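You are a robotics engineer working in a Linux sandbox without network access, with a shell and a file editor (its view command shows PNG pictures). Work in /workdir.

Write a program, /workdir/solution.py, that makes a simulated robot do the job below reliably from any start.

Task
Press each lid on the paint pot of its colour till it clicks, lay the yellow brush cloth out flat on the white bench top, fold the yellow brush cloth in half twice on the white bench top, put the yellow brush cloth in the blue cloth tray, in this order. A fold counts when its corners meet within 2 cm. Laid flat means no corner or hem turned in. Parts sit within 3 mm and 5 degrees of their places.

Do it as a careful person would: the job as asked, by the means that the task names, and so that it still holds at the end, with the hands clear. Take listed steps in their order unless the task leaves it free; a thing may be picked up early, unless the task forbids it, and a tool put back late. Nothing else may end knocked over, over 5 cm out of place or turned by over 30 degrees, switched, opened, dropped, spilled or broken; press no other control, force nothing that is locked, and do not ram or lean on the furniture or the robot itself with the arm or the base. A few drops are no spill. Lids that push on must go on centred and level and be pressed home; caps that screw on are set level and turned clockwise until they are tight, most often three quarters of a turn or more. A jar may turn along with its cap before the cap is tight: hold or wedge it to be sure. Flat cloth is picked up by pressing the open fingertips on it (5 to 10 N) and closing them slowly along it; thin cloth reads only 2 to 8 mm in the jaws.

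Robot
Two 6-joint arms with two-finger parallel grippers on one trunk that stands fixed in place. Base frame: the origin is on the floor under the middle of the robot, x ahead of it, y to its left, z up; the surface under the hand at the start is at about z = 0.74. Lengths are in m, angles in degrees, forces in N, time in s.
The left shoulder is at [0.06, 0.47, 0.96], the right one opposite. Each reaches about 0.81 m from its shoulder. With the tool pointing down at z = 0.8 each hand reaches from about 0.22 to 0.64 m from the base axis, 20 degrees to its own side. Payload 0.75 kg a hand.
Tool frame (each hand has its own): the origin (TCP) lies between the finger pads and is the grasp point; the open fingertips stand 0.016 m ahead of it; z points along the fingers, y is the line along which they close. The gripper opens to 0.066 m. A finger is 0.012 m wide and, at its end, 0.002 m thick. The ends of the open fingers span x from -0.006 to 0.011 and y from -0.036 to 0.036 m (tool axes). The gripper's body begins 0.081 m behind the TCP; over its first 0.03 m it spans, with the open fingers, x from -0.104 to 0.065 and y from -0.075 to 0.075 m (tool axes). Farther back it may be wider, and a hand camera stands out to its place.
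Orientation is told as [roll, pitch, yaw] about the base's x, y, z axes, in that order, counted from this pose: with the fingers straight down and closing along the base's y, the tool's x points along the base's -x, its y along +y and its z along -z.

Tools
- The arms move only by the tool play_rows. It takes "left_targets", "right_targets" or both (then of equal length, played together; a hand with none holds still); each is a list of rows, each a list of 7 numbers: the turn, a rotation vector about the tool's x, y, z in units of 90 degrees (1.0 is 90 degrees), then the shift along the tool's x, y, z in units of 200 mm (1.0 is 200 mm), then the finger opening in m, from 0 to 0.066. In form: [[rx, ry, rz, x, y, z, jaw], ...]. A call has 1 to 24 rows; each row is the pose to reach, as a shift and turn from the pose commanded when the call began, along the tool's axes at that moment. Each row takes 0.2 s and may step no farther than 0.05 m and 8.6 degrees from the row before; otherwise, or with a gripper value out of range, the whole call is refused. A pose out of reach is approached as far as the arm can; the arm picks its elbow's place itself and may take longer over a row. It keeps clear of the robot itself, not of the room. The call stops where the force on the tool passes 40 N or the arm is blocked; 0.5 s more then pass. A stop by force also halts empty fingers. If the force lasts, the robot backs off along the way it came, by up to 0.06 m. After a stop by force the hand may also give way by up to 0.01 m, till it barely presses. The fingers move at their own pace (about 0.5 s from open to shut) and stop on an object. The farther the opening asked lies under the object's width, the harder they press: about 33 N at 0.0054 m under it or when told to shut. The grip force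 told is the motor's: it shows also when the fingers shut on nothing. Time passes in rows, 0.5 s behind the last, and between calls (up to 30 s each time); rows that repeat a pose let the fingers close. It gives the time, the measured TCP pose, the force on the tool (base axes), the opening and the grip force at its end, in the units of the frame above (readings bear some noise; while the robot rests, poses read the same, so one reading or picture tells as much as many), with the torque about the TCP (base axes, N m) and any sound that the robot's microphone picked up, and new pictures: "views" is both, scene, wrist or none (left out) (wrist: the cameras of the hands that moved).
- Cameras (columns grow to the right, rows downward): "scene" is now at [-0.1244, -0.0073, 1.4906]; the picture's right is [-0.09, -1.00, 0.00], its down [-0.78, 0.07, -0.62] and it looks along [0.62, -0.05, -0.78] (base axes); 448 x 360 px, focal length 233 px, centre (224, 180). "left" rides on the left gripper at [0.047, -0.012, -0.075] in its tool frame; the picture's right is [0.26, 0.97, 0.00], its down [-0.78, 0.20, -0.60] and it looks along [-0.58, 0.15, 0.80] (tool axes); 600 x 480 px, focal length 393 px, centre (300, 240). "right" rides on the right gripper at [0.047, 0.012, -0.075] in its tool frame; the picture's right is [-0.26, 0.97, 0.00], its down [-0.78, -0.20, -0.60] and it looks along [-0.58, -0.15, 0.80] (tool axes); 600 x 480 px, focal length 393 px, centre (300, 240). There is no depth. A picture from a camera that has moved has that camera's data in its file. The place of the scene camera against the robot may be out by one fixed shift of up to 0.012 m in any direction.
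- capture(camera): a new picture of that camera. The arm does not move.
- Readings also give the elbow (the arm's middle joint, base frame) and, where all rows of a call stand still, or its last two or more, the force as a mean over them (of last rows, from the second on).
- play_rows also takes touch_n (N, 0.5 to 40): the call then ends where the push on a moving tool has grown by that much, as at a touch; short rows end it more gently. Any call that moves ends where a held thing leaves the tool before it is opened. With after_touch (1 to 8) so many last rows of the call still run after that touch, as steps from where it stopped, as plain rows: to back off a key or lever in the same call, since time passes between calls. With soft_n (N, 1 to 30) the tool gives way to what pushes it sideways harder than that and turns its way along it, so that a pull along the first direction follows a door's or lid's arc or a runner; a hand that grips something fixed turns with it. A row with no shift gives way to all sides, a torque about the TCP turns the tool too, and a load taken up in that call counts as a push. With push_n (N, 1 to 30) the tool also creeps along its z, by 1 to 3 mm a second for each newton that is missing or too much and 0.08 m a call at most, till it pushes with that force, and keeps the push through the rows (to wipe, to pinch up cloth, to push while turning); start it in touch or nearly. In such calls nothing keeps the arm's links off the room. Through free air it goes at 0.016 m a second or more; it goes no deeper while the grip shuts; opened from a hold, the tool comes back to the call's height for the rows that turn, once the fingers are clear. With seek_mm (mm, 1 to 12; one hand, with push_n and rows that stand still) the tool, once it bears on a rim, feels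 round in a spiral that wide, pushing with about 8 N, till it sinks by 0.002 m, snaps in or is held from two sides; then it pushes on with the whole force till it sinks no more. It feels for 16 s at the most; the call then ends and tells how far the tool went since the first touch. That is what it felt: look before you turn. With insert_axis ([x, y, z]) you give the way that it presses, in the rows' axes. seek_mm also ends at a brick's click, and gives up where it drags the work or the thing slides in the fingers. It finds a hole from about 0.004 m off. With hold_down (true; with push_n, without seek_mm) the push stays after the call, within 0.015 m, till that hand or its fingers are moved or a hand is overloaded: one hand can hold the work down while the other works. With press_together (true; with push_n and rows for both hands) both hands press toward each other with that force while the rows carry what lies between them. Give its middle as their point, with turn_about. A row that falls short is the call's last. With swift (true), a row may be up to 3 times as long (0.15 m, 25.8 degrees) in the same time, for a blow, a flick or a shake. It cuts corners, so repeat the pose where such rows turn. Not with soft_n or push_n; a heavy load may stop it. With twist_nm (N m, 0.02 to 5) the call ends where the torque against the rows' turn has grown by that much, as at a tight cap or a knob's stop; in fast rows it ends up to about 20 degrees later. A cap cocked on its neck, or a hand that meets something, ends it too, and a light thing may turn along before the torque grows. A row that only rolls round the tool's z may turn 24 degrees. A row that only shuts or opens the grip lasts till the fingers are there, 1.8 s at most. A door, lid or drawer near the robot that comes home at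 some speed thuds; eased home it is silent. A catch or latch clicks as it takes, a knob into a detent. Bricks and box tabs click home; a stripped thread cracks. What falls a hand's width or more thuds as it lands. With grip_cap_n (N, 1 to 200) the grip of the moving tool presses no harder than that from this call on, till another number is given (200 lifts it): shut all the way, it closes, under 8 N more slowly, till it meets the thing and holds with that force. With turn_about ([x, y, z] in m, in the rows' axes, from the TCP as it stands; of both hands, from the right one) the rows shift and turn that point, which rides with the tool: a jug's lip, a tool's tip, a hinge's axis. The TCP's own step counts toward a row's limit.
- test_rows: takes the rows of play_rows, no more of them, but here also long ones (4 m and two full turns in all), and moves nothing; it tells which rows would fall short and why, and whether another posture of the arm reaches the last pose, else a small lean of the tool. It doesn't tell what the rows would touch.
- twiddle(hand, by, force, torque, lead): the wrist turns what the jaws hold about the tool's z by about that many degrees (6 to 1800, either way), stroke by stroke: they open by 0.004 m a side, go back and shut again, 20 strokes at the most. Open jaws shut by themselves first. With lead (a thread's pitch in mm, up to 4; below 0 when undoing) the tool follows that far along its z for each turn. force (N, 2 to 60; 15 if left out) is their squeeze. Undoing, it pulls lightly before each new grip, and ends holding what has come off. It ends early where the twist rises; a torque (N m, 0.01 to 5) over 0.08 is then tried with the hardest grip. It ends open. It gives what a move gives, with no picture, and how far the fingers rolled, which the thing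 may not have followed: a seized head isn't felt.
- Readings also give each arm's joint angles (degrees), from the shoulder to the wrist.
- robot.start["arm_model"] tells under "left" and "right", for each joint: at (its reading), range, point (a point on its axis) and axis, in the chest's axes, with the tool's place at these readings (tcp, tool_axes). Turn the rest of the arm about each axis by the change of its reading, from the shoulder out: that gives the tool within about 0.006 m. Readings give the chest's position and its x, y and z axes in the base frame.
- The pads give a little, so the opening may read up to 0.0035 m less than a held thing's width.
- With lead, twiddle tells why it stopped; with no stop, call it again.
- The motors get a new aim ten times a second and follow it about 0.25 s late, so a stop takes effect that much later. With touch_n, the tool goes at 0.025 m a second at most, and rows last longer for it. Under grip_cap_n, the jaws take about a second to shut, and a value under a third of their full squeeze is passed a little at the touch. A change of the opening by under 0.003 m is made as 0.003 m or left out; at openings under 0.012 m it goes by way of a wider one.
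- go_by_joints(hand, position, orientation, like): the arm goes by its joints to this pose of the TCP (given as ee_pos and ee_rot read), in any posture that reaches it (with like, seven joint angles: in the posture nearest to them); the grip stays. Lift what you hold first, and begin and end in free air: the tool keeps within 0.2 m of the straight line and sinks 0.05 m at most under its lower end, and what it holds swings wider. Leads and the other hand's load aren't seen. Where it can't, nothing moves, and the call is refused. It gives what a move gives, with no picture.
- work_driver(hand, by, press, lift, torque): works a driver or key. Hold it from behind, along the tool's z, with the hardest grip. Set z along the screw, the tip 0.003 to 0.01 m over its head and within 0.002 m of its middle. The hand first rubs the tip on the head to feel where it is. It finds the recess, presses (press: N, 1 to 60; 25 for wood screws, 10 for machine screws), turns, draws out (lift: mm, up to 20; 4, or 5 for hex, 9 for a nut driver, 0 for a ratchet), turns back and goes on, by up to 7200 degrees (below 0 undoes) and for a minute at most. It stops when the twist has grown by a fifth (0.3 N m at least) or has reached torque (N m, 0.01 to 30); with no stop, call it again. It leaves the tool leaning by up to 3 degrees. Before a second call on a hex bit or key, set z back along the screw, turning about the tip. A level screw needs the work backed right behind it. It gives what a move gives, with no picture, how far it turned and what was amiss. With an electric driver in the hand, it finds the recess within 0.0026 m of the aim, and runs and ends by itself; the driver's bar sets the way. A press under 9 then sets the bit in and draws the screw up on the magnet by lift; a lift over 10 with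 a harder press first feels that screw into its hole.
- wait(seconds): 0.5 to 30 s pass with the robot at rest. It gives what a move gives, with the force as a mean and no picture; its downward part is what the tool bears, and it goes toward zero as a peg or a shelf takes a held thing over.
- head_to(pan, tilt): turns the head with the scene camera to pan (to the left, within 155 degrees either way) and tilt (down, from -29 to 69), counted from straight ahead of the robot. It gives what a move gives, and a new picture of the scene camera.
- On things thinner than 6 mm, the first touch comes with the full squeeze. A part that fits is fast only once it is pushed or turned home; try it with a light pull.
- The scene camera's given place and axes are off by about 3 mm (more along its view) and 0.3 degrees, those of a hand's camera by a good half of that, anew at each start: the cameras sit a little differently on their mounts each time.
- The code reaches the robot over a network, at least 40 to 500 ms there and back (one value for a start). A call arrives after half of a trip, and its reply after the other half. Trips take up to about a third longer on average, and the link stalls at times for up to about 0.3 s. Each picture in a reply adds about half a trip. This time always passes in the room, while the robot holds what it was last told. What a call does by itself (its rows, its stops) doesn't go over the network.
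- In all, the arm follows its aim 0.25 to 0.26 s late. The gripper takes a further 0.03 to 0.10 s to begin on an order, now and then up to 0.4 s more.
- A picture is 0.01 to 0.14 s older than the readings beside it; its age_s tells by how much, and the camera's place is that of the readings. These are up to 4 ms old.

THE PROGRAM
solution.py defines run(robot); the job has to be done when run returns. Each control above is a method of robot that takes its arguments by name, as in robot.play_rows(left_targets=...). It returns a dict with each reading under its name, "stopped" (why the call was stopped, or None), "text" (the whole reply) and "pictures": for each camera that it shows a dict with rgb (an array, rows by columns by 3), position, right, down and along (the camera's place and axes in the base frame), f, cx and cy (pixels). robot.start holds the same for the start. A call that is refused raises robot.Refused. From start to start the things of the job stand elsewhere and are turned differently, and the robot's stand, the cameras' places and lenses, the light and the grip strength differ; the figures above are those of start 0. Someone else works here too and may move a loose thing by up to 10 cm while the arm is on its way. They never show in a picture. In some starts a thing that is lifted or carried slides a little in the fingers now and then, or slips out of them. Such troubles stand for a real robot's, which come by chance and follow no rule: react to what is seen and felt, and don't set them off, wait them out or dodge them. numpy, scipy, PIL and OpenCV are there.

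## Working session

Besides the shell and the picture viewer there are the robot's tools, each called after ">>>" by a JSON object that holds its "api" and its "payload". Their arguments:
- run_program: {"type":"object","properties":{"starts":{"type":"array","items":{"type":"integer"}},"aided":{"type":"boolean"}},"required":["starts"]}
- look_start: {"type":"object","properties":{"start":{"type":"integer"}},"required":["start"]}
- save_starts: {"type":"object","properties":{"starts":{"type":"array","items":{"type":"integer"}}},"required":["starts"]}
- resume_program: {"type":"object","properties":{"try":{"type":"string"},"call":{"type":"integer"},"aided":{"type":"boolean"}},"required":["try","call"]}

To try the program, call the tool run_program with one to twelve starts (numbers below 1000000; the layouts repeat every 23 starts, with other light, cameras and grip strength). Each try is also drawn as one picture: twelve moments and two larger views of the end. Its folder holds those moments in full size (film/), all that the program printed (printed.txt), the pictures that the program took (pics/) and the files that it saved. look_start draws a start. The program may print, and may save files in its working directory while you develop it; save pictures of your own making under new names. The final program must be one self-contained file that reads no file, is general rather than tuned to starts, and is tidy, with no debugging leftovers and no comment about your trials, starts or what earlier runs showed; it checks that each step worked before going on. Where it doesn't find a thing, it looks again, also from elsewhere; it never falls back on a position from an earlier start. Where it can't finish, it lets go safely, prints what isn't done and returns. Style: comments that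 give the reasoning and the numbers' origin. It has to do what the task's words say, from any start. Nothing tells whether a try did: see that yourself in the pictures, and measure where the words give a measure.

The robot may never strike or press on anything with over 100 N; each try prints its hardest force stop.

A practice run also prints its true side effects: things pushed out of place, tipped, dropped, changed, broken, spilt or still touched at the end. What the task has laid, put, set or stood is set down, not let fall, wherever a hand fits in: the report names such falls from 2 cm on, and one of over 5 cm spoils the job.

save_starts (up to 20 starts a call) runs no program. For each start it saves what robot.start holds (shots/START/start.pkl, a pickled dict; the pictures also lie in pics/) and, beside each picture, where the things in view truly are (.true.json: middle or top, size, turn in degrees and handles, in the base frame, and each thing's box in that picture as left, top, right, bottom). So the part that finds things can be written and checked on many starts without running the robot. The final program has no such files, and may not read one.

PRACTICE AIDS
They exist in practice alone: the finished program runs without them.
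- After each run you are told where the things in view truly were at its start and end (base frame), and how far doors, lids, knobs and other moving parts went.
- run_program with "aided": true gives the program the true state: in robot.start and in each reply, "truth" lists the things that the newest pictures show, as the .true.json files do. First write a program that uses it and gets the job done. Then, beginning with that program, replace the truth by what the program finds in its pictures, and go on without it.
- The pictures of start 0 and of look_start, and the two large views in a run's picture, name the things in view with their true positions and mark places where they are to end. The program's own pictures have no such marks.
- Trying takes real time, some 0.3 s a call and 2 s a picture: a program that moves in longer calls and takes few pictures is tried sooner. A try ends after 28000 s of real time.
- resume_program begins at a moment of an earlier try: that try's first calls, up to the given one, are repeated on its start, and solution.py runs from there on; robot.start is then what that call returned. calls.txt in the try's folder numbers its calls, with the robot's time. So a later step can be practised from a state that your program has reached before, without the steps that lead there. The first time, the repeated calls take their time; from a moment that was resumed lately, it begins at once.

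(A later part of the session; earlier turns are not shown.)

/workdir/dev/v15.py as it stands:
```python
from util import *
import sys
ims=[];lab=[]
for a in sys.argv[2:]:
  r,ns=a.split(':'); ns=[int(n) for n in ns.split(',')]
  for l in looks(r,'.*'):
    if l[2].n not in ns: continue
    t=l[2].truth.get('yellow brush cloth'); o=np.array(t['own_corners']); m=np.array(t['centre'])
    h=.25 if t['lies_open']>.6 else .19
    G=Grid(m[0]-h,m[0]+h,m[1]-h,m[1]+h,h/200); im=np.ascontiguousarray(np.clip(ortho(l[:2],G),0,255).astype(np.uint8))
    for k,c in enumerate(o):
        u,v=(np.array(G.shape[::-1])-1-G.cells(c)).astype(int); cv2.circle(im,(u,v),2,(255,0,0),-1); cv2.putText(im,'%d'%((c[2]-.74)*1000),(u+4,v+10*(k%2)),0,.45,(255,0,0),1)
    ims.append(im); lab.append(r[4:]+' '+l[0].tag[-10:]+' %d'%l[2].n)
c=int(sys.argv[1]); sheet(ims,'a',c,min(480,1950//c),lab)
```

```bash
cd /workdir; RE="OUT|SETBACK|PICK|TAIL|LAY" N=170 dev/sm 030 0 5 11 12 14 15 16 22 | cut -c1-130 | grep -v "turn_half\|fold_second\|bring_to\|put_down"
```

```text
== 0
29 44s spread: share 0.19 [192 163] yaw 9 0000 open 0.22 d [ 96 135 205 46 230 79] top 0.812
37 64s PICK 0 share 0.19 w 2.2
52 92s TAIL right 0 0.368 w 2.2 1.6
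72 135s TAIL left 0 0.423 w 1.6 1.6
95 191s LAY w [1.6, 3]
109 218s spread:lay_out share 0.82 [366 301] yaw -1 1011 open 0.84 d [372 234 301 291 430 419] top 0.762
126 257s straighten:draw_back share 0.99 [422 303] yaw 1 1111 FLAT open 1 d [411 286 411 291 508 497] top 0.75
160 312s fold_first:fold_first share 0.49 [210 301] yaw 2 1111 open 0.5 d [ 19 282 8 289 289 283] top 0.76
242 466s SETBACK the cloth doesn't lie folded in the tray put_in_tray<_run_code<_run_module_as_main
265 505s PICK None share 0.28 w 3.2
280 535s TAIL left 0 0.244 w 3.2 2.4
294 566s SETBACK the cloth hangs too low take_tail<take_tail<hold_diagonal<spread<_run_code
323 625s PICK None share 0.15 w 6.5
340 660s TAIL left 0 0.158 w 4.9 2.4
359 698s TAIL right 0 0.294 w 2.4 1.9
379 740s TAIL left 0 0.438 w 1.9 1.9
404 801s LAY w [1.9, 2.2]
418 828s spread:lay_out share 0.77 [397 299] yaw 1 0111 open 0.83 d [398 207 389 290 447 478] top 0.765
434 866s straighten:draw_back share 0.85 [417 296] yaw 5 1101 open 0.87 d [409 224 394 291 467 484] top 0.762
== 5
17 20s spread: share 0.21 [188 180] yaw 10 0000 open 0.23 d [115 108 189 66 213 119] top 0.807
24 47s PICK 0 share 0.21 w 2.2
40 80s TAIL left 0 0.399 w 2.2 1.5
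60 123s TAIL right 0 0.408 w 1.5 1.5
80 167s TAIL left 0 0.415 w 1.5 1.9
104 228s LAY w [1.9, 1.9]
118 257s spread:lay_out share 0.89 [382 300] yaw -2 1011 open 0.93 d [377 241 370 295 468 449] top 0.747
136 299s straighten:draw_back share 0.99 [420 304] yaw 3 1111 FLAT open 1 d [402 280 413 293 507 490] top 0.753
168 355s fold_first:fold_first share 0.51 [220 330] yaw 0 0111 open 0.51 d [ 28 246 42 287 267 269] top 0.763
168 355s SETBACK bad fold 1 _run_code<_run_module_as_main
191 398s PICK None share 0.51 w 9.6
206 430s TAIL left 0 0.318 w 2.6 0.4
219 452s TAIL left 40 0.316 w 2.6 1.9
239 497s TAIL right 0 0.418 w 1.9 1.5
262 561s LAY w [1.9, 2.2]
276 590s spread:lay_out share 0.89 [391 302] yaw 2 1111 open 0.94 d [401 283 386 280 486 482] top 0.755
291 628s straighten:draw_back share 0.99 [426 304] yaw 0 1111 FLAT open 0.99 d [411 283 412 290 500 503] top 0.755
323 683s fold_first:fold_first share 0.50 [211 306] yaw -1 1111 open 0.5 d [ 15 287 13 286 291 282] top 0.756
334 709s SETBACK the hands would touch each other keep_apart<move<hover<pinch<pinch
357 752s PICK None share 0.48 w 4.1
372 782s TAIL left 0 0.201 w 4.1 0.4
385 808s TAIL left 40 0.199 w 3.7 0.7
404 849s TAIL right 0 0.270 w 0.7 10.7
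== 11
69 94s spread: share 0.23 [205 172] yaw 10 0000 open 0.24 d [117 111 167 71 224 81] top 0.809
77 118s PICK 0 share 0.23 w 1.7
92 147s TAIL left 0 0.443 w 1.7 1.4
116 206s LAY w [1.4, 2]
130 233s spread:lay_out share 0.88 [380 300] yaw -1 1011 open 0.92 d [359 239 383 291 484 422] top 0.747
146 270s straighten:draw_back share 1.00 [422 304] yaw 2 1111 FLAT open 1 d [415 291 414 293 511 503] top 0.746
178 322s fold_first:fold_first share 0.51 [212 320] yaw 0 1111 open 0.5 d [ 16 291 10 291 291 291] top 0.756
259 470s SETBACK the cloth isn't seen __init__<put_in_tray<_run_code<_run_module_as_main
281 505s PICK None share 0.25 w 3.1
296 536s TAIL left 0 0.213 w 3.1 0.0
309 558s TAIL left 40 0.209 w 3.1 1.4
328 596s TAIL right 0 0.470 w 1.4 0.0
341 620s TAIL right 40 0.469 w 1.4 1.7
366 684s LAY w [1.4, 2.4]
380 710s spread:lay_out share 0.91 [423 309] yaw -10 0011 open 0.93 d [353 238 407 285 502 411] top 0.765
395 747s straighten:draw_back share 1.00 [420 305] yaw 1 1111 FLAT open 1 d [406 284 412 293 504 497] top 0.75
426 796s fold_first:fold_first share 0.50 [212 318] yaw 0 0111 open 0.5 d [ 9 284 10 291 289 286] top 0.759
517 960s SETBACK the tray isn't seen __init__<_tray2<put_in_tray<_run_code<_run_module_as_main
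539 996s PICK None share 0.26 w 4.8
== 12
81 136s spread: share 0.26 [233 179] yaw 2 0000 open 0.27 d [ 94 128 205 116 220 133] top 0.809
90 162s PICK 0 share 0.26 w 1.8
105 198s TAIL left 0 0.453 w 1.8 2.9
131 262s LAY w [2.9, 2.6]
145 290s spread:lay_out share 0.88 [390 312] yaw -6 0011 open 0.91 d [397 262 365 295 487 456] top 0.764
162 331s straighten:draw_back share 0.99 [421 305] yaw 2 1111 FLAT open 1 d [411 288 414 293 514 495] top 0.748
196 391s fold_first:fold_first share 0.54 [226 304] yaw 0 1111 open 0.55 d [ 34 283 38 292 294 285] top 0.759
196 391s SETBACK bad fold 1 _run_code<_run_module_as_main
218 432s PICK None share 0.54 w 9.2
233 464s TAIL left 0 0.329 w 9.2 1.8
253 508s TAIL right 0 0.430 w 1.8 1.5
277 568s LAY w [1.5, 2.6]
291 598s spread:lay_out share 0.94 [416 302] yaw -2 0011 open 0.96 d [401 294 393 254 502 461] top 0.753
309 641s straighten:draw_back share 1.00 [424 313] yaw 7 1101 open 1 d [408 295 411 280 508 492] top 0.753
324 684s LAY w [10.8, 3.1]
338 712s spread:lay_out share 0.88 [391 303] yaw -5 0011 open 0.92 d [387 296 350 247 470 442] top 0.77
353 750s straighten:draw_back share 1.00 [422 314] yaw 0 1111 open 1 d [406 295 410 291 509 496] top 0.755
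353 750s SETBACK the cloth doesn't lie flat spread<_run_code<_run_module_as_main
378 796s PICK None share 1.00 w 2.0
393 828s TAIL left 0 0.253 w 2.0 2.4
412 868s TAIL right 0 0.409 w 2.4 1.8
432 913s TAIL left 0 0.445 w 1.8 1.8
== 14
17 21s spread: share 0.18 [183 156] yaw 15 0100 open 0.2 d [108 92 145 125 198 107] top 0.817
24 42s PICK 0 share 0.18 w 2.2
39 73s TAIL left 0 0.423 w 2.2 1.7
59 117s TAIL right 0 0.410 w 1.7 1.4
79 162s TAIL left 0 0.421 w 1.1 1.7
102 220s LAY w [1.7, 2.8]
116 247s spread:lay_out share 0.64 [414 299] yaw -8 0001 open 0.68 d [401 275 331 127 450 343] top 0.778
116 247s SETBACK the hands would touch each other keep_apart<move<hover<drag<hang_over_edge
153 320s PICK 0 share 0.64 w 1.7
168 350s TAIL left 0 0.440 w 1.7 2.5
188 395s TAIL right 0 0.410 w 2.5 2.2
211 453s LAY w [2.2, 2.8]
225 480s spread:lay_out share 0.79 [409 291] yaw 1 0001 open 0.81 d [403 255 301 231 476 362] top 0.775
239 516s straighten:draw_back share 0.96 [423 308] yaw 4 1101 open 0.97 d [410 279 339 244 510 390] top 0.753
252 552s LAY w [2.5, 3.4]
266 579s spread:lay_out share 0.88 [377 301] yaw -2 1111 open 0.91 d [365 281 377 296 481 458] top 0.75
281 616s straighten:draw_back share 1.00 [420 310] yaw 3 1111 FLAT open 1 d [413 285 415 296 512 499] top 0.751
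313 672s fold_first:fold_first share 0.45 [198 316] yaw 3 0111 open 0.46 d [ 59 272 16 293 287 279] top 0.769
313 672s SETBACK bad fold 1 _run_code<_run_module_as_main
336 719s PICK None share 0.45 w 4.5
351 752s TAIL left 0 0.184 w 4.5 1.4
370 790s TAIL right 0 0.448 w 1.4 2.0
396 860s LAY w [1.7, 2.5]
410 887s spread:lay_out share 0.40 [454 222] yaw -42 0100 open 0.45 d [340 279 355 196 442 160] top 0.766
410 887s SETBACK the cloth doesn't lie flat spread<_run_code<_run_module_as_main
433 931s PICK 1 share 0.40 w 2.5
== 15
29 40s spread: share 0.23 [206 172] yaw 9 0000 open 0.24 d [117 111 167 71 224 81] top 0.809
36 64s PICK 0 share 0.23 w 1.8
51 96s TAIL left 0 0.450 w 1.8 1.8
88 173s SETBACK the cloth isn't in the fingers still_held<hold_short_side<spread<_run_code<_run_module_as_main
116 222s PICK 0 share 0.21 w 3.4
131 248s TAIL left 0 0.410 w 3.4 1.3
151 287s TAIL right 0 0.352 w 1.3 2.3
171 330s TAIL left 0 0.360 w 2.3 2.1
191 369s TAIL right 0 0.346 w 2.1 1.6
198 388s SETBACK no two opposite corners were found hold_diagonal<spread<_run_code<_run_module_as_main
225 432s PICK None share 0.22 w 6.2
240 457s TAIL left 0 0.228 w 6.0 1.8
259 491s TAIL right 0 0.418 w 1.8 1.6
283 544s LAY w [1.8, 2.9]
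297 569s spread:lay_out share 0.49 [393 266] yaw -6 0000 open 0.52 d [313 114 389 240 427 302] top 0.787
297 569s SETBACK the cloth doesn't lie flat spread<_run_code<_run_module_as_main
322 612s SETBACK the cloth isn't in the fingers still_held<pick_up<pick_up<spread<_run_code
347 656s SETBACK the cloth isn't in the fingers still_held<pick_up<pick_up<spread<_run_code
371 694s SETBACK the cloth isn't in the fingers still_held<pick_up<pick_up<spread<_run_code
394 731s PICK None share 0.55 w 1.8
409 759s TAIL left 0 0.283 w 1.8 0.0
422 779s TAIL left 40 0.281 w 1.8 1.6
442 823s TAIL right 0 0.304 w 1.6 1.3
468 871s TAIL left 0 0.389 w 1.0 1.6
== 16
17 20s spread: share 0.22 [206 168] yaw 10 0010 open 0.24 d [117 111 167 71 224 81] top 0.809
23 46s PICK 0 share 0.22 w 2.3
38 77s TAIL left 0 0.445 w 1.9 0.0
51 100s TAIL left 40 0.442 w 1.9 1.9
76 164s LAY w [1.5, 1.9]
90 191s spread:lay_out share 0.66 [392 298] yaw 4 0001 open 0.69 d [371 250 298 129 409 332] top 0.779
90 191s SETBACK the hands would touch each other keep_apart<move<hover<drag<hang_over_edge
112 232s PICK 0 share 0.66 w 4.2
127 264s TAIL right 0 0.359 w 4.2 1.9
147 308s TAIL left 0 0.440 w 1.9 1.5
172 369s LAY w [1.9, 2.3]
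186 396s spread:lay_out share 0.96 [415 310] yaw -9 0011 open 0.98 d [385 253 406 294 503 456] top 0.758
203 437s straighten:draw_back share 0.99 [422 306] yaw 4 1011 open 1 d [402 280 412 294 506 489] top 0.751
222 486s straighten:draw_back share 1.00 [420 306] yaw 0 1011 open 1 d [404 280 413 295 508 491] top 0.752
233 528s LAY w [2.3, 2.3]
247 555s spread:lay_out share 0.92 [407 324] yaw -1 0111 open 0.93 d [366 277 411 295 505 457] top 0.773
263 593s straighten:draw_back share 1.00 [423 307] yaw 3 1011 open 1 d [402 283 415 293 510 490] top 0.753
282 642s straighten:draw_back share 1.00 [422 306] yaw 0 1011 open 1 d [401 284 416 295 510 491] top 0.753
282 642s SETBACK the cloth doesn't lie flat spread<_run_code<_run_module_as_main
304 684s PICK None share 1.00 w 2.3
319 714s TAIL left 0 0.230 w 2.3 1.5
338 752s TAIL right 0 0.434 w 1.5 1.9
363 814s LAY w [1.5, 2.3]
377 841s spread:lay_out share 0.90 [381 324] yaw -0 1111 open 0.9 d [314 295 347 282 420 455] top 0.764
391 877s straighten:draw_back share 1.00 [422 316] yaw 1 1111 FLAT open 1 d [409 296 415 291 505 507] top 0.75
== 22
17 17s spread: share 0.22 [203 169] yaw 10 0110 open 0.24 d [117 111 167 71 224 81] top 0.809
25 40s PICK 0 share 0.22 w 1.7
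40 68s TAIL left 0 0.442 w 1.7 1.7
76 146s LAY w [1.7, 2]
90 171s spread:lay_out share 0.94 [414 318] yaw -3 0011 open 0.97 d [395 255 386 294 502 451] top 0.765
113 222s straighten:draw_back share 0.99 [420 303] yaw 1 1111 FLAT open 0.99 d [412 290 414 292 514 496] top 0.744
146 271s fold_first:fold_first share 0.53 [224 314] yaw 0 1111 open 0.54 d [ 27 281 38 292 289 287] top 0.762
146 271s SETBACK bad fold 1 _run_code<_run_module_as_main
169 310s PICK None share 0.53 w 9.6
184 338s TAIL left 0 0.335 w 9.2 0.3
197 359s TAIL left 40 0.331 w 9.2 2.0
217 403s TAIL right 0 0.409 w 1.7 2.0
237 443s TAIL left 0 0.369 w 2.0 1.7
257 484s TAIL right 0 0.432 w 1.7 1.7
283 543s LAY w [1.7, 2.3]
297 568s spread:lay_out share 0.91 [398 321] yaw -3 0011 open 0.92 d [354 296 385 251 476 441] top 0.774
312 603s straighten:draw_back share 0.99 [419 306] yaw -1 1111 FLAT open 1 d [413 295 405 279 510 489] top 0.752
346 654s fold_first:fold_first share 0.52 [225 302] yaw -5 1110 open 0.53 d [ 34 291 45 258 291 256] top 0.762
346 654s SETBACK bad fold 1 _run_code<_run_module_as_main
369 693s PICK None share 0.52 w 9.2
384 721s TAIL left 0 0.332 w 9.2 1.7
404 765s TAIL right 0 0.446 w 1.7 2.0
430 828s LAY w [1.7, 2.6]
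444 854s spread:lay_out share 0.94 [410 323] yaw -2 0011 open 0.96 d [373 291 407 297 494 482] top 0.768
460 891s straighten:draw_back share 1.00 [422 308] yaw 0 1111 FLAT open 1 d [413 289 410 296 503 507] top 0.751
492 940s fold_first:fold_first share 0.50 [210 301] yaw -3 1111 open 0.52 d [ 5 285 23 293 288 290] top 0.762
```

```bash
cd /workdir/dev; python3 v15.py 4 030_start1:329,375 030_start12:309,353 030_start16:203,222,263,282 030_start5:136,291 030_start22:312 030_start14:239 && echo ok
```

```text
ok
```

View /workdir/dev/a.png

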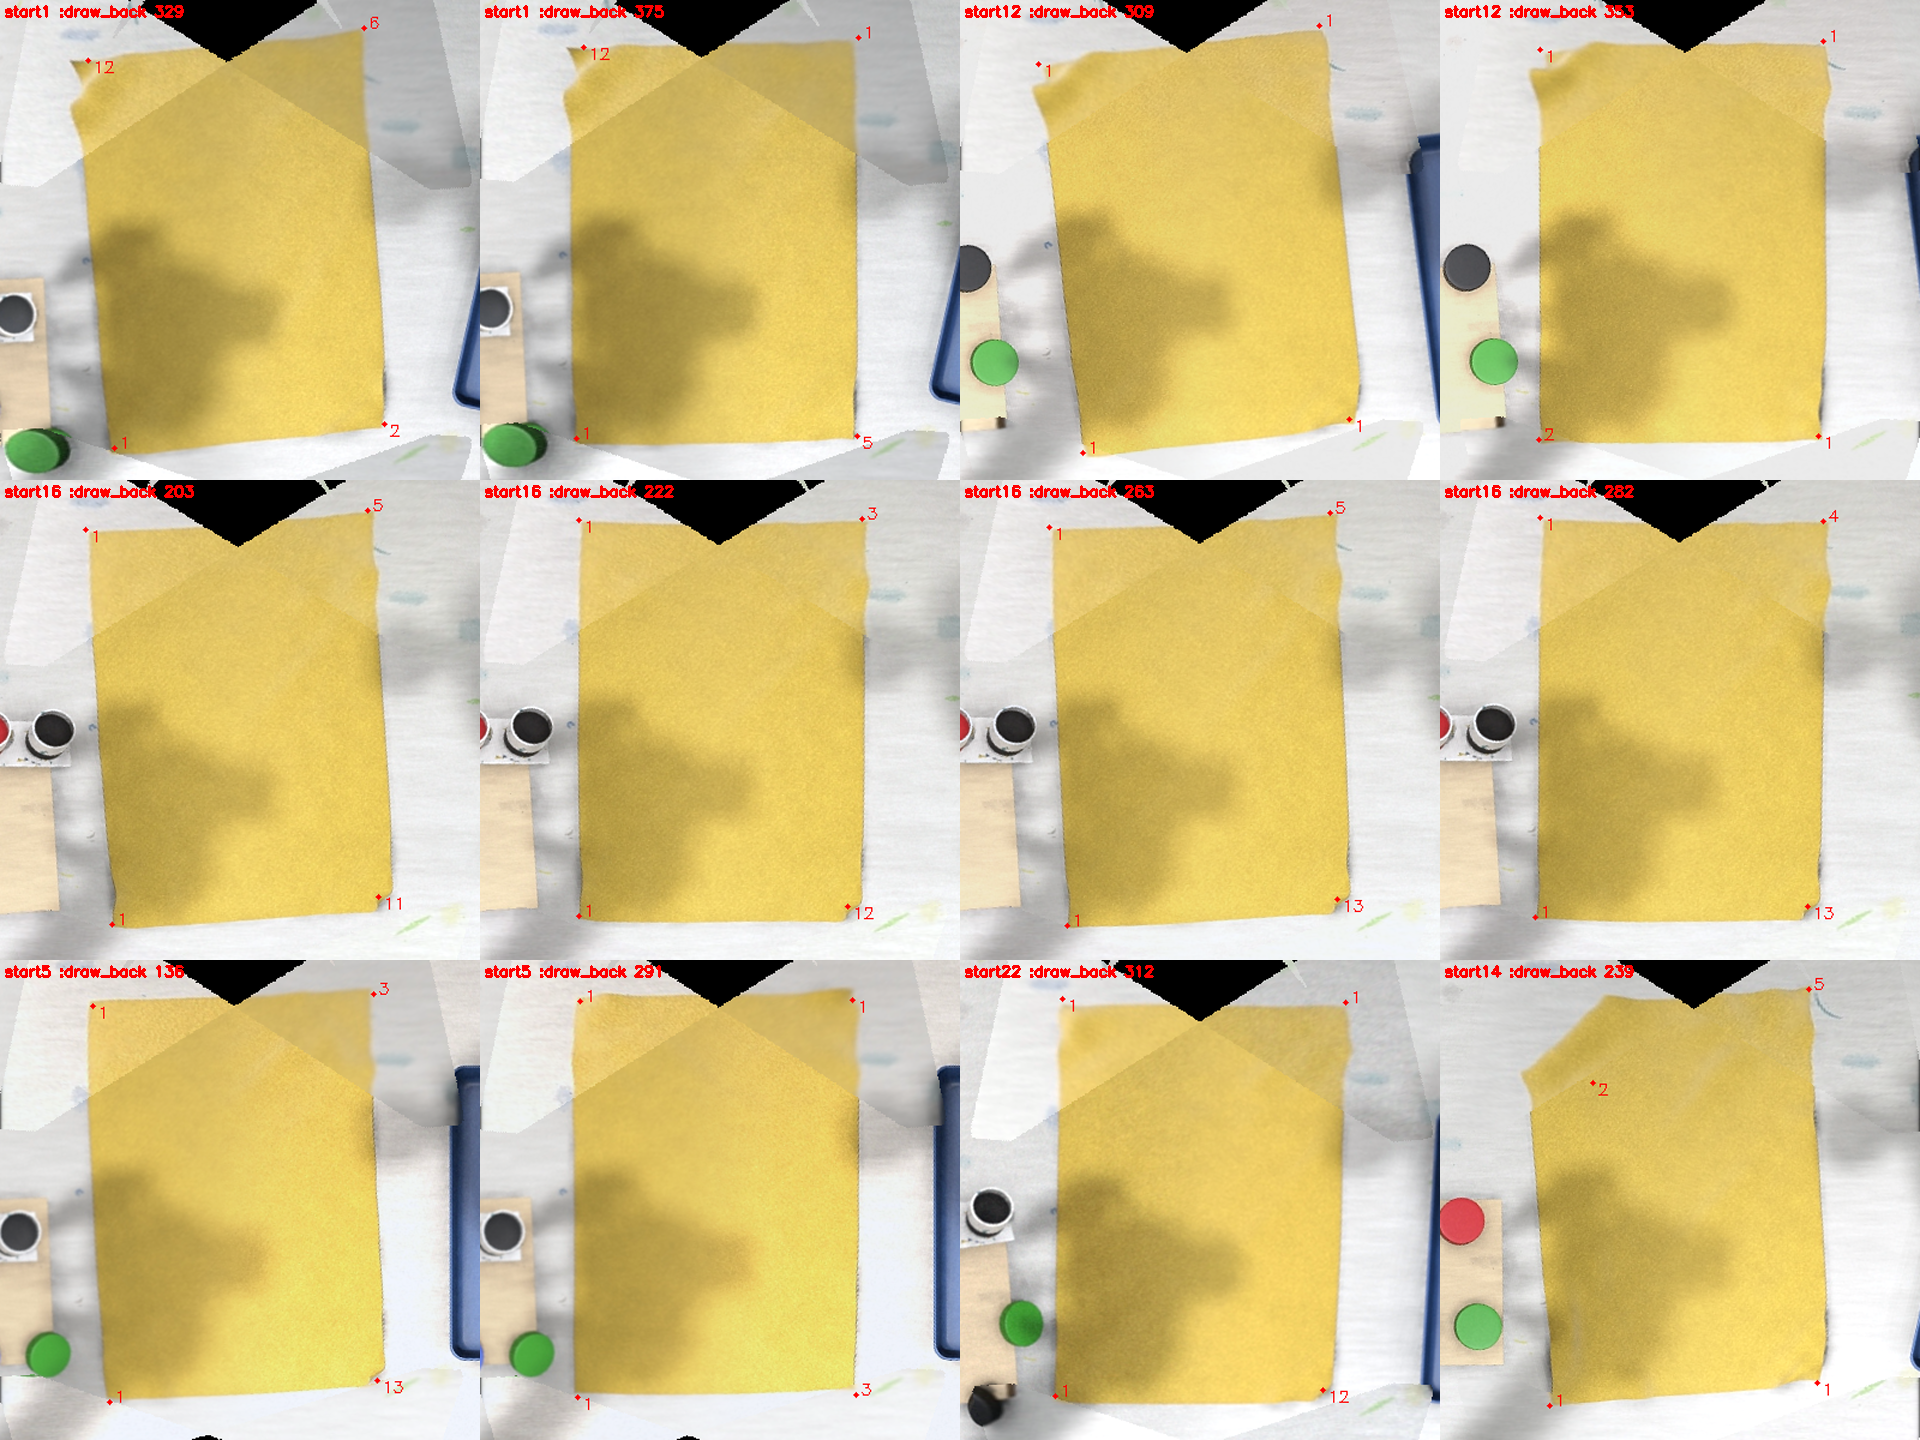

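```bash
cd /workdir/dev; python3 v15.py 4 030_start14:116,225,410 030_start16:90 030_start6:438 030_start9:155,315 030_start15:297 030_start2:143,239 030_start0:109,418 && echo ok
```

```text
ok
```

View /workdir/dev/a.png

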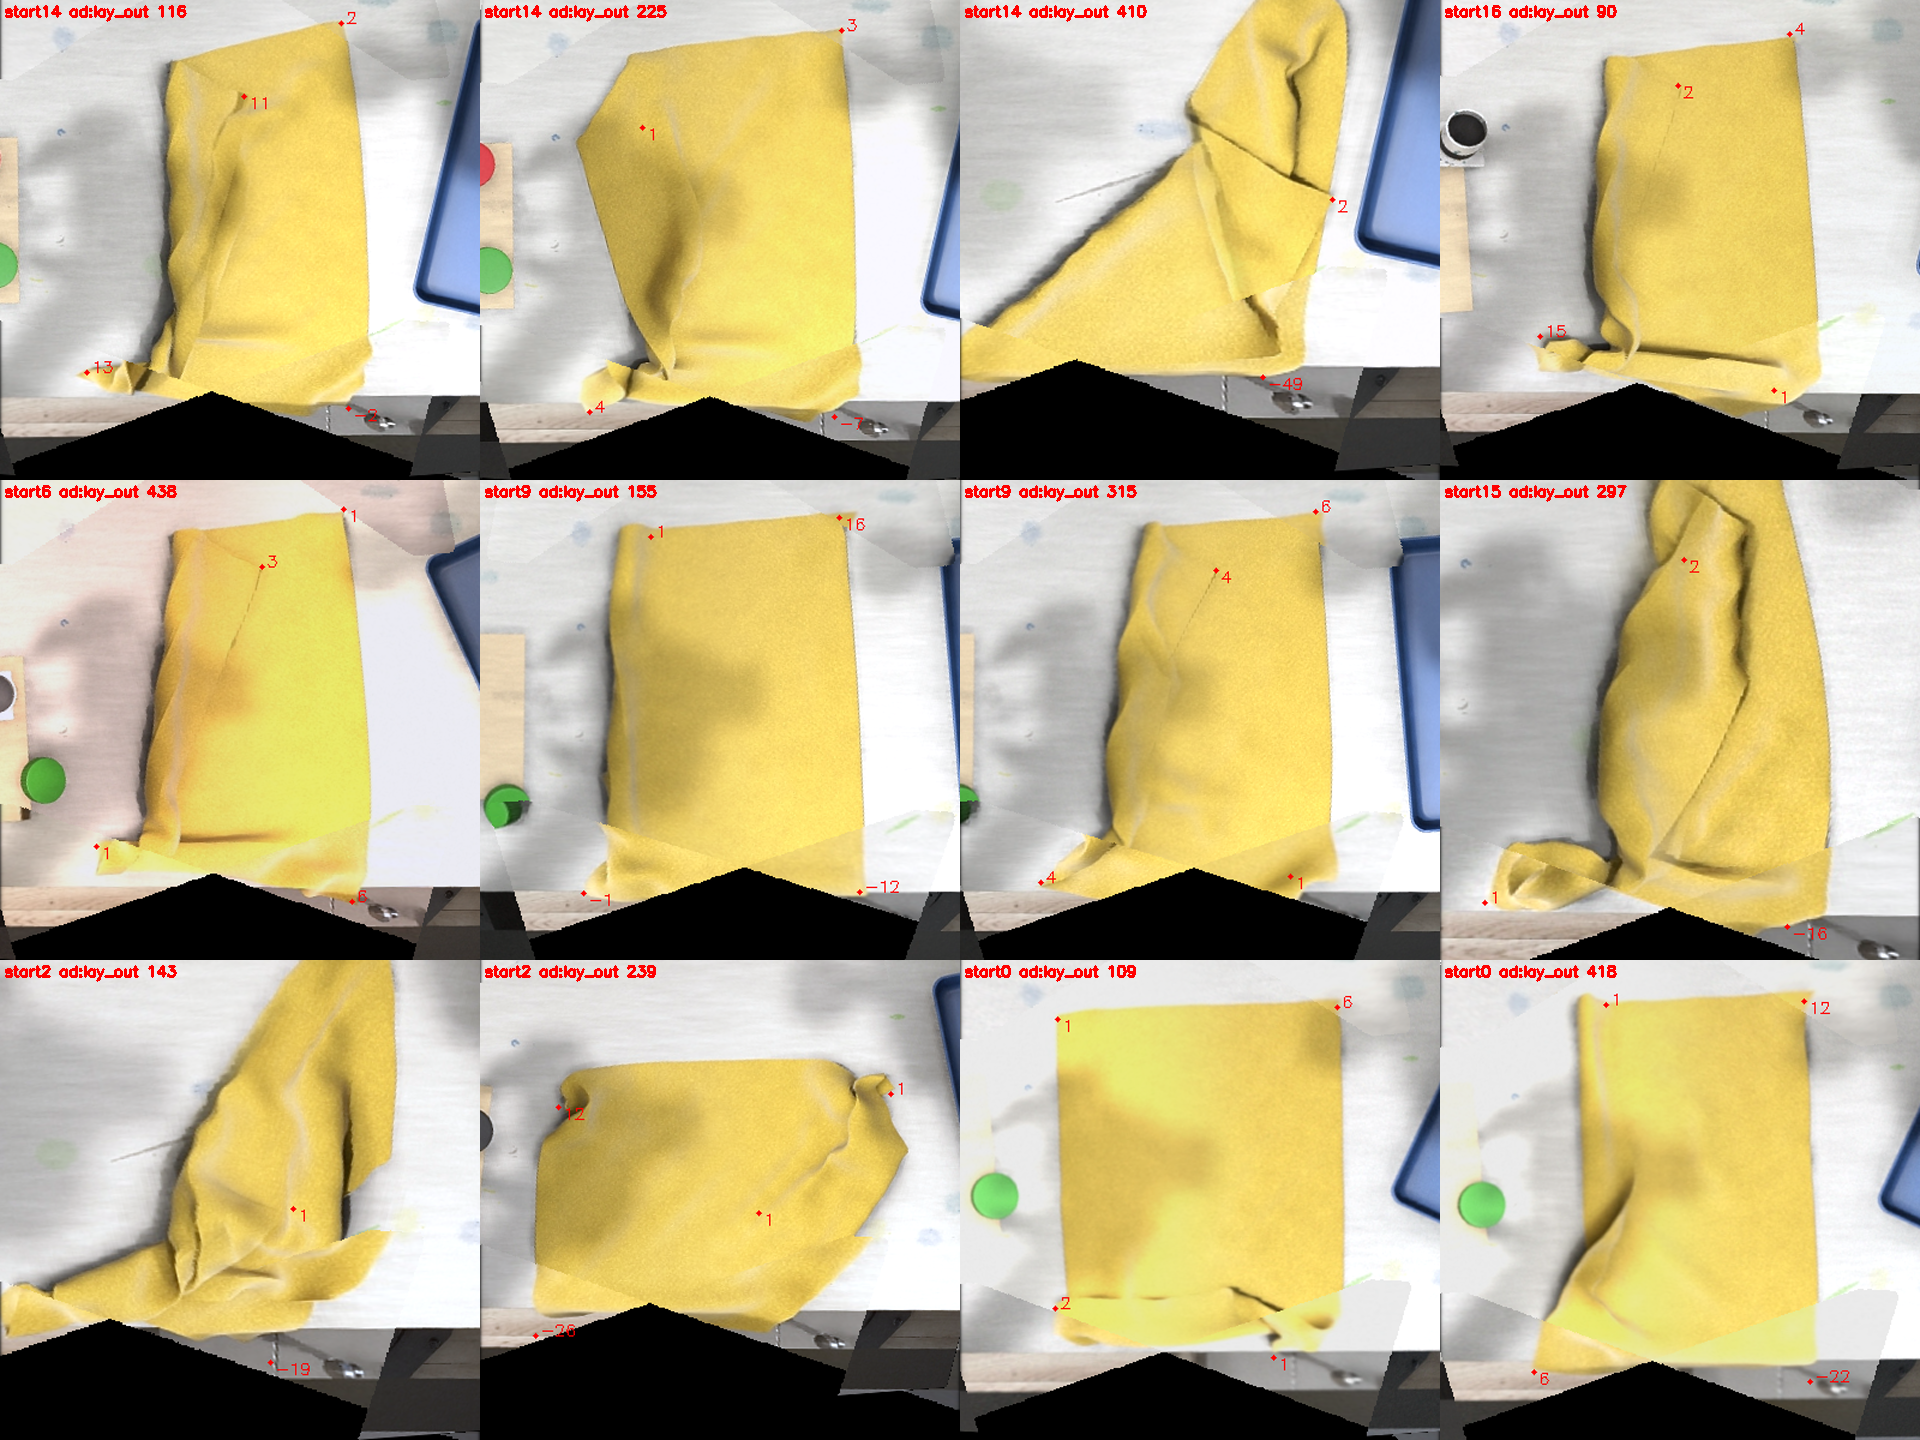

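```bash
cd /workdir/dev; for r in 026 027 028 029; do for d in ../runs/${r}_start*; do s=${d##*start}; RE="OUT" N=170 ../dev/sm $r $s 2>/dev/null | head -0; done; done; cd ..; for r in 027 028 029; do RE="OUT (spread:lay_out|straighten|spread:draw)" N=170 dev/sm $r $(ls runs | grep ^${r}_ | sed 's/.*start//') | awk '/^==/{s=$2; next} {print "'$r'", s, $1,$3,$5,$6,$7,$10,$11}' | sed 's/spread:lay_out/LAY/; s/straighten:draw_back/   str/; s/spread:draw_back/   db/'; done | column -c 200
```

```text
bash: column: command not found
```

```bash
cd /workdir/dev; python3 v15.py 4 030_start9:171,331 030_start0:434 030_start2:250 && echo ok
```

```text
ok
```

View /workdir/dev/a.png

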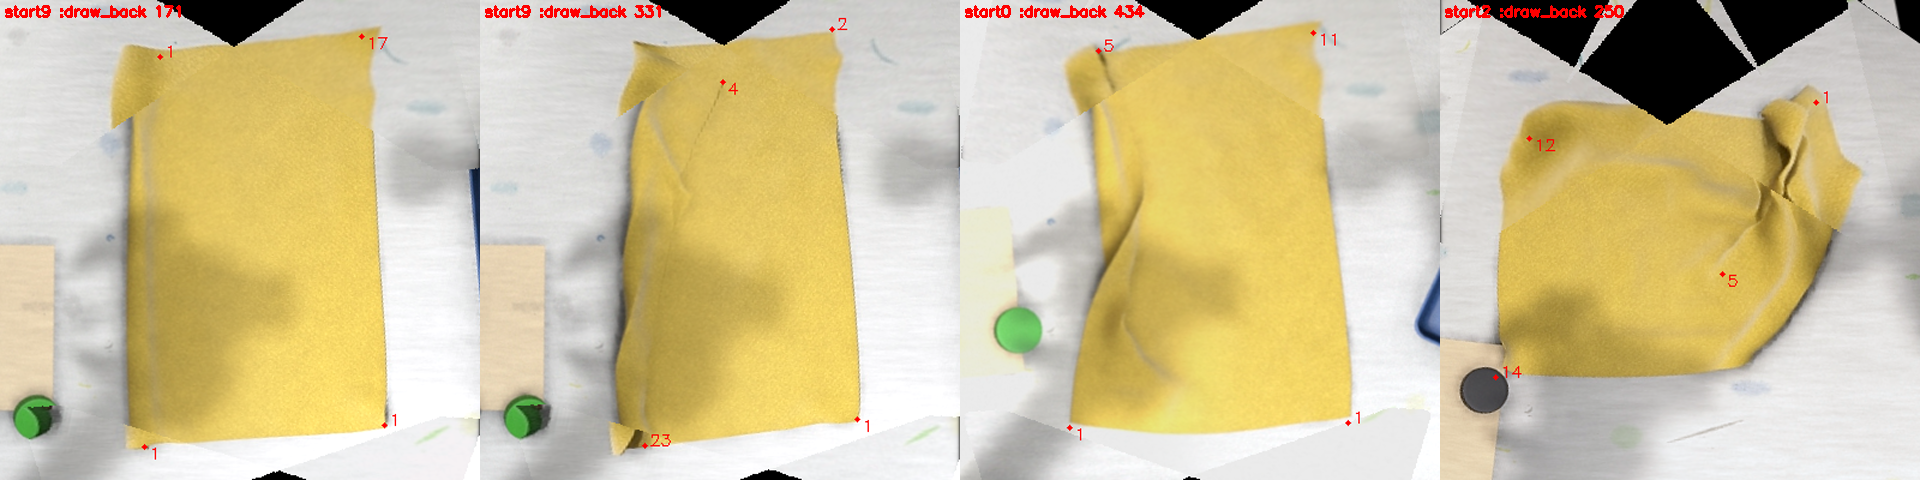

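```bash
cd /workdir; for r in 027 028 029; do RE="OUT (spread:lay_out|straighten|spread:draw)" N=170 dev/sm $r $(ls runs | grep ^${r}_ | sed 's/.*start//') | awk '/^==/{printf "\n'$r' %s:", $2; next} {t=($3=="spread:lay_out")?" | L":" s"; printf "%s%s/%s%s", t,$1,$5,($11=="FLAT")?"F":""}'; done
```

```text
027 1: | L317/0.83 s334/0.99F | L565/0.91 s581/0.99F
027 10:
027 13: | L297/0.88 s312/0.99F | L517/0.74 s534/0.80 | L557/0.89 s573/0.99F
027 16:
027 17: | L318/0.93 s332/0.99 s350/0.98F
027 19: | L292/0.77 s309/0.79 s328/0.80 | L422/0.33 | L570/0.92 s586/1.00F
027 20: | L295/0.91 s311/0.92 s328/1.00F
027 21:
027 3:
027 4:
027 7: | L356/0.56 s369/0.66 | L470/0.91 s487/1.00F
027 8: | L288/0.89 s303/0.99F
028 0: | L212/0.90 s227/0.97 s248/0.97
028 1: | L186/0.94 s204/0.99F
028 11: | L148/0.92 s164/0.99F
028 12: | L128/0.70 s146/0.81 s167/0.79
028 14: | L102/0.88 s117/0.99F
028 15: | L77/0.73 s94/0.79 s110/0.79 | L185/0.93 s201/0.99F
028 16: | L72/0.89 s87/1.00 s105/0.99 | L318/0.93 s333/1.00F
028 2: | L188/0.70 s202/0.83 s221/0.83 | L357/0.90 s375/0.99 | L397/0.87 s413/0.99 | L436/0.88 s450/0.99
028 22: | L125/0.79 s141/0.86 | L164/0.77 s181/0.90 | L202/0.79 s218/0.90 | L259/0.76 s275/0.88 | L298/0.71 s315/0.98F
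028 5: | L175/0.93 s193/0.99F
028 6: | L146/0.76 | L413/0.89 s427/0.99F
028 9: | L271/0.89 s287/0.97 s307/0.99F
029 0: | L150/0.83 s166/0.98F s207/0.98F | L401/0.92 s416/0.97F s458/0.99F s500/0.99F | L596/0.76 s609/0.76
029 1: | L122/0.75 | L382/0.86 s399/1.00F
029 11: | L339/0.72 | L458/0.92 s473/0.99 | L501/0.89 s517/0.98
029 12: | L142/0.71 | L220/0.25 | L315/0.94 s333/0.99 | L361/0.91 s378/0.99 | L497/0.93 s513/1.00
029 14: | L155/0.95 s168/0.99F | L384/0.92 s399/1.00F
029 15: | L170/0.89 s183/1.00F
029 16: | L76/0.93 s93/1.00F | L395/0.92 s408/0.99F
029 2: | L79/0.94 s100/0.99F | L301/0.77 s316/0.80
029 22: | L82/0.89 s98/0.99F | L309/0.90 s326/0.99 | L353/0.90 s369/0.99
029 5: | L201/0.95 s220/1.00F | L426/0.93 s444/0.99F
029 6: | L149/0.76 s165/0.80 | L192/0.90 s206/0.99F | L441/0.79 s454/0.67 | L483/0.68 s493/0.74
029 9: | L98/0.91 s114/0.99 | L142/0.92 s156/1.00F
```

```bash
cd /workdir/dev; python3 v15.py 4 030_start0:160 030_start11:178,426 030_start5:323 030_start2:418 030_start22:492 030_start1:216 030_start6:197,342 030_start14:313 030_start5:168 030_start22:346 && echo ok;  cd ..; RE="F1 fold_first" N=150 dev/sm 030 0 11 5 2 22 1 6 14 12
```

```text
ok
== 0
160 312s F1 fold_first L [7 0] R [-7 7] z [ 1 5 20 4] max 10/19 base 289 open 0.5 top 0.76
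== 11
178 322s F1 fold_first L [5 0] R [-8 0] z [ 1 10 15 1] max 8/16 base 291 open 0.5 top 0.756
426 796s F1 fold_first L [ 4 -2] R [-1 5] z [ 1 10 10 2] max 5/10 base 291 open 0.5 top 0.759
== 5
168 355s F1 fold_first L [ 36 -21] R [19 20] z [1 1 1 3] max 42/42 base 287 open 0.51 top 0.763
323 683s F1 fold_first L [ 1 -5] R [-1 -4] z [ 1 13 15 1] max 5/15 base 287 open 0.5 top 0.756
== 2
418 837s F1 fold_first L [ 16 -11] R [-9 -2] z [ 1 2 23 3] max 19/22 base 294 open 0.51 top 0.763
== 22
146 271s F1 fold_first L [36 -6] R [18 6] z [ 1 12 22 3] max 36/38 base 292 open 0.54 top 0.762
346 654s F1 fold_first L [33 -2] R [-16 37] z [ 1 4 22 1] max 40/45 base 291 open 0.53 top 0.762
492 940s F1 fold_first L [ 3 -4] R [-8 6] z [ 6 5 22 1] max 10/23 base 293 open 0.52 top 0.762
== 1
216 451s F1 fold_first L [31 -4] R [-26 30] z [ 1 6 29 1] max 40/49 base 291 open 0.52 top 0.769
== 6
197 368s F1 fold_first L [-23 -38] R [-29 34] z [ 1 4 41 1] max 45/60 base 296 open 0.46 top 0.781
342 660s F1 fold_first L [-67 -14] R [9 1] z [ 5 9 21 1] max 69/69 base 291 open 0.48 top 0.763
== 14
313 672s F1 fold_first L [ 3 -6] R [-54 17] z [ 1 15 21 5] max 57/59 base 293 open 0.46 top 0.769
== 12
196 391s F1 fold_first L [37 0] R [27 9] z [ 1 8 19 1] max 37/38 base 292 open 0.55 top 0.759
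```

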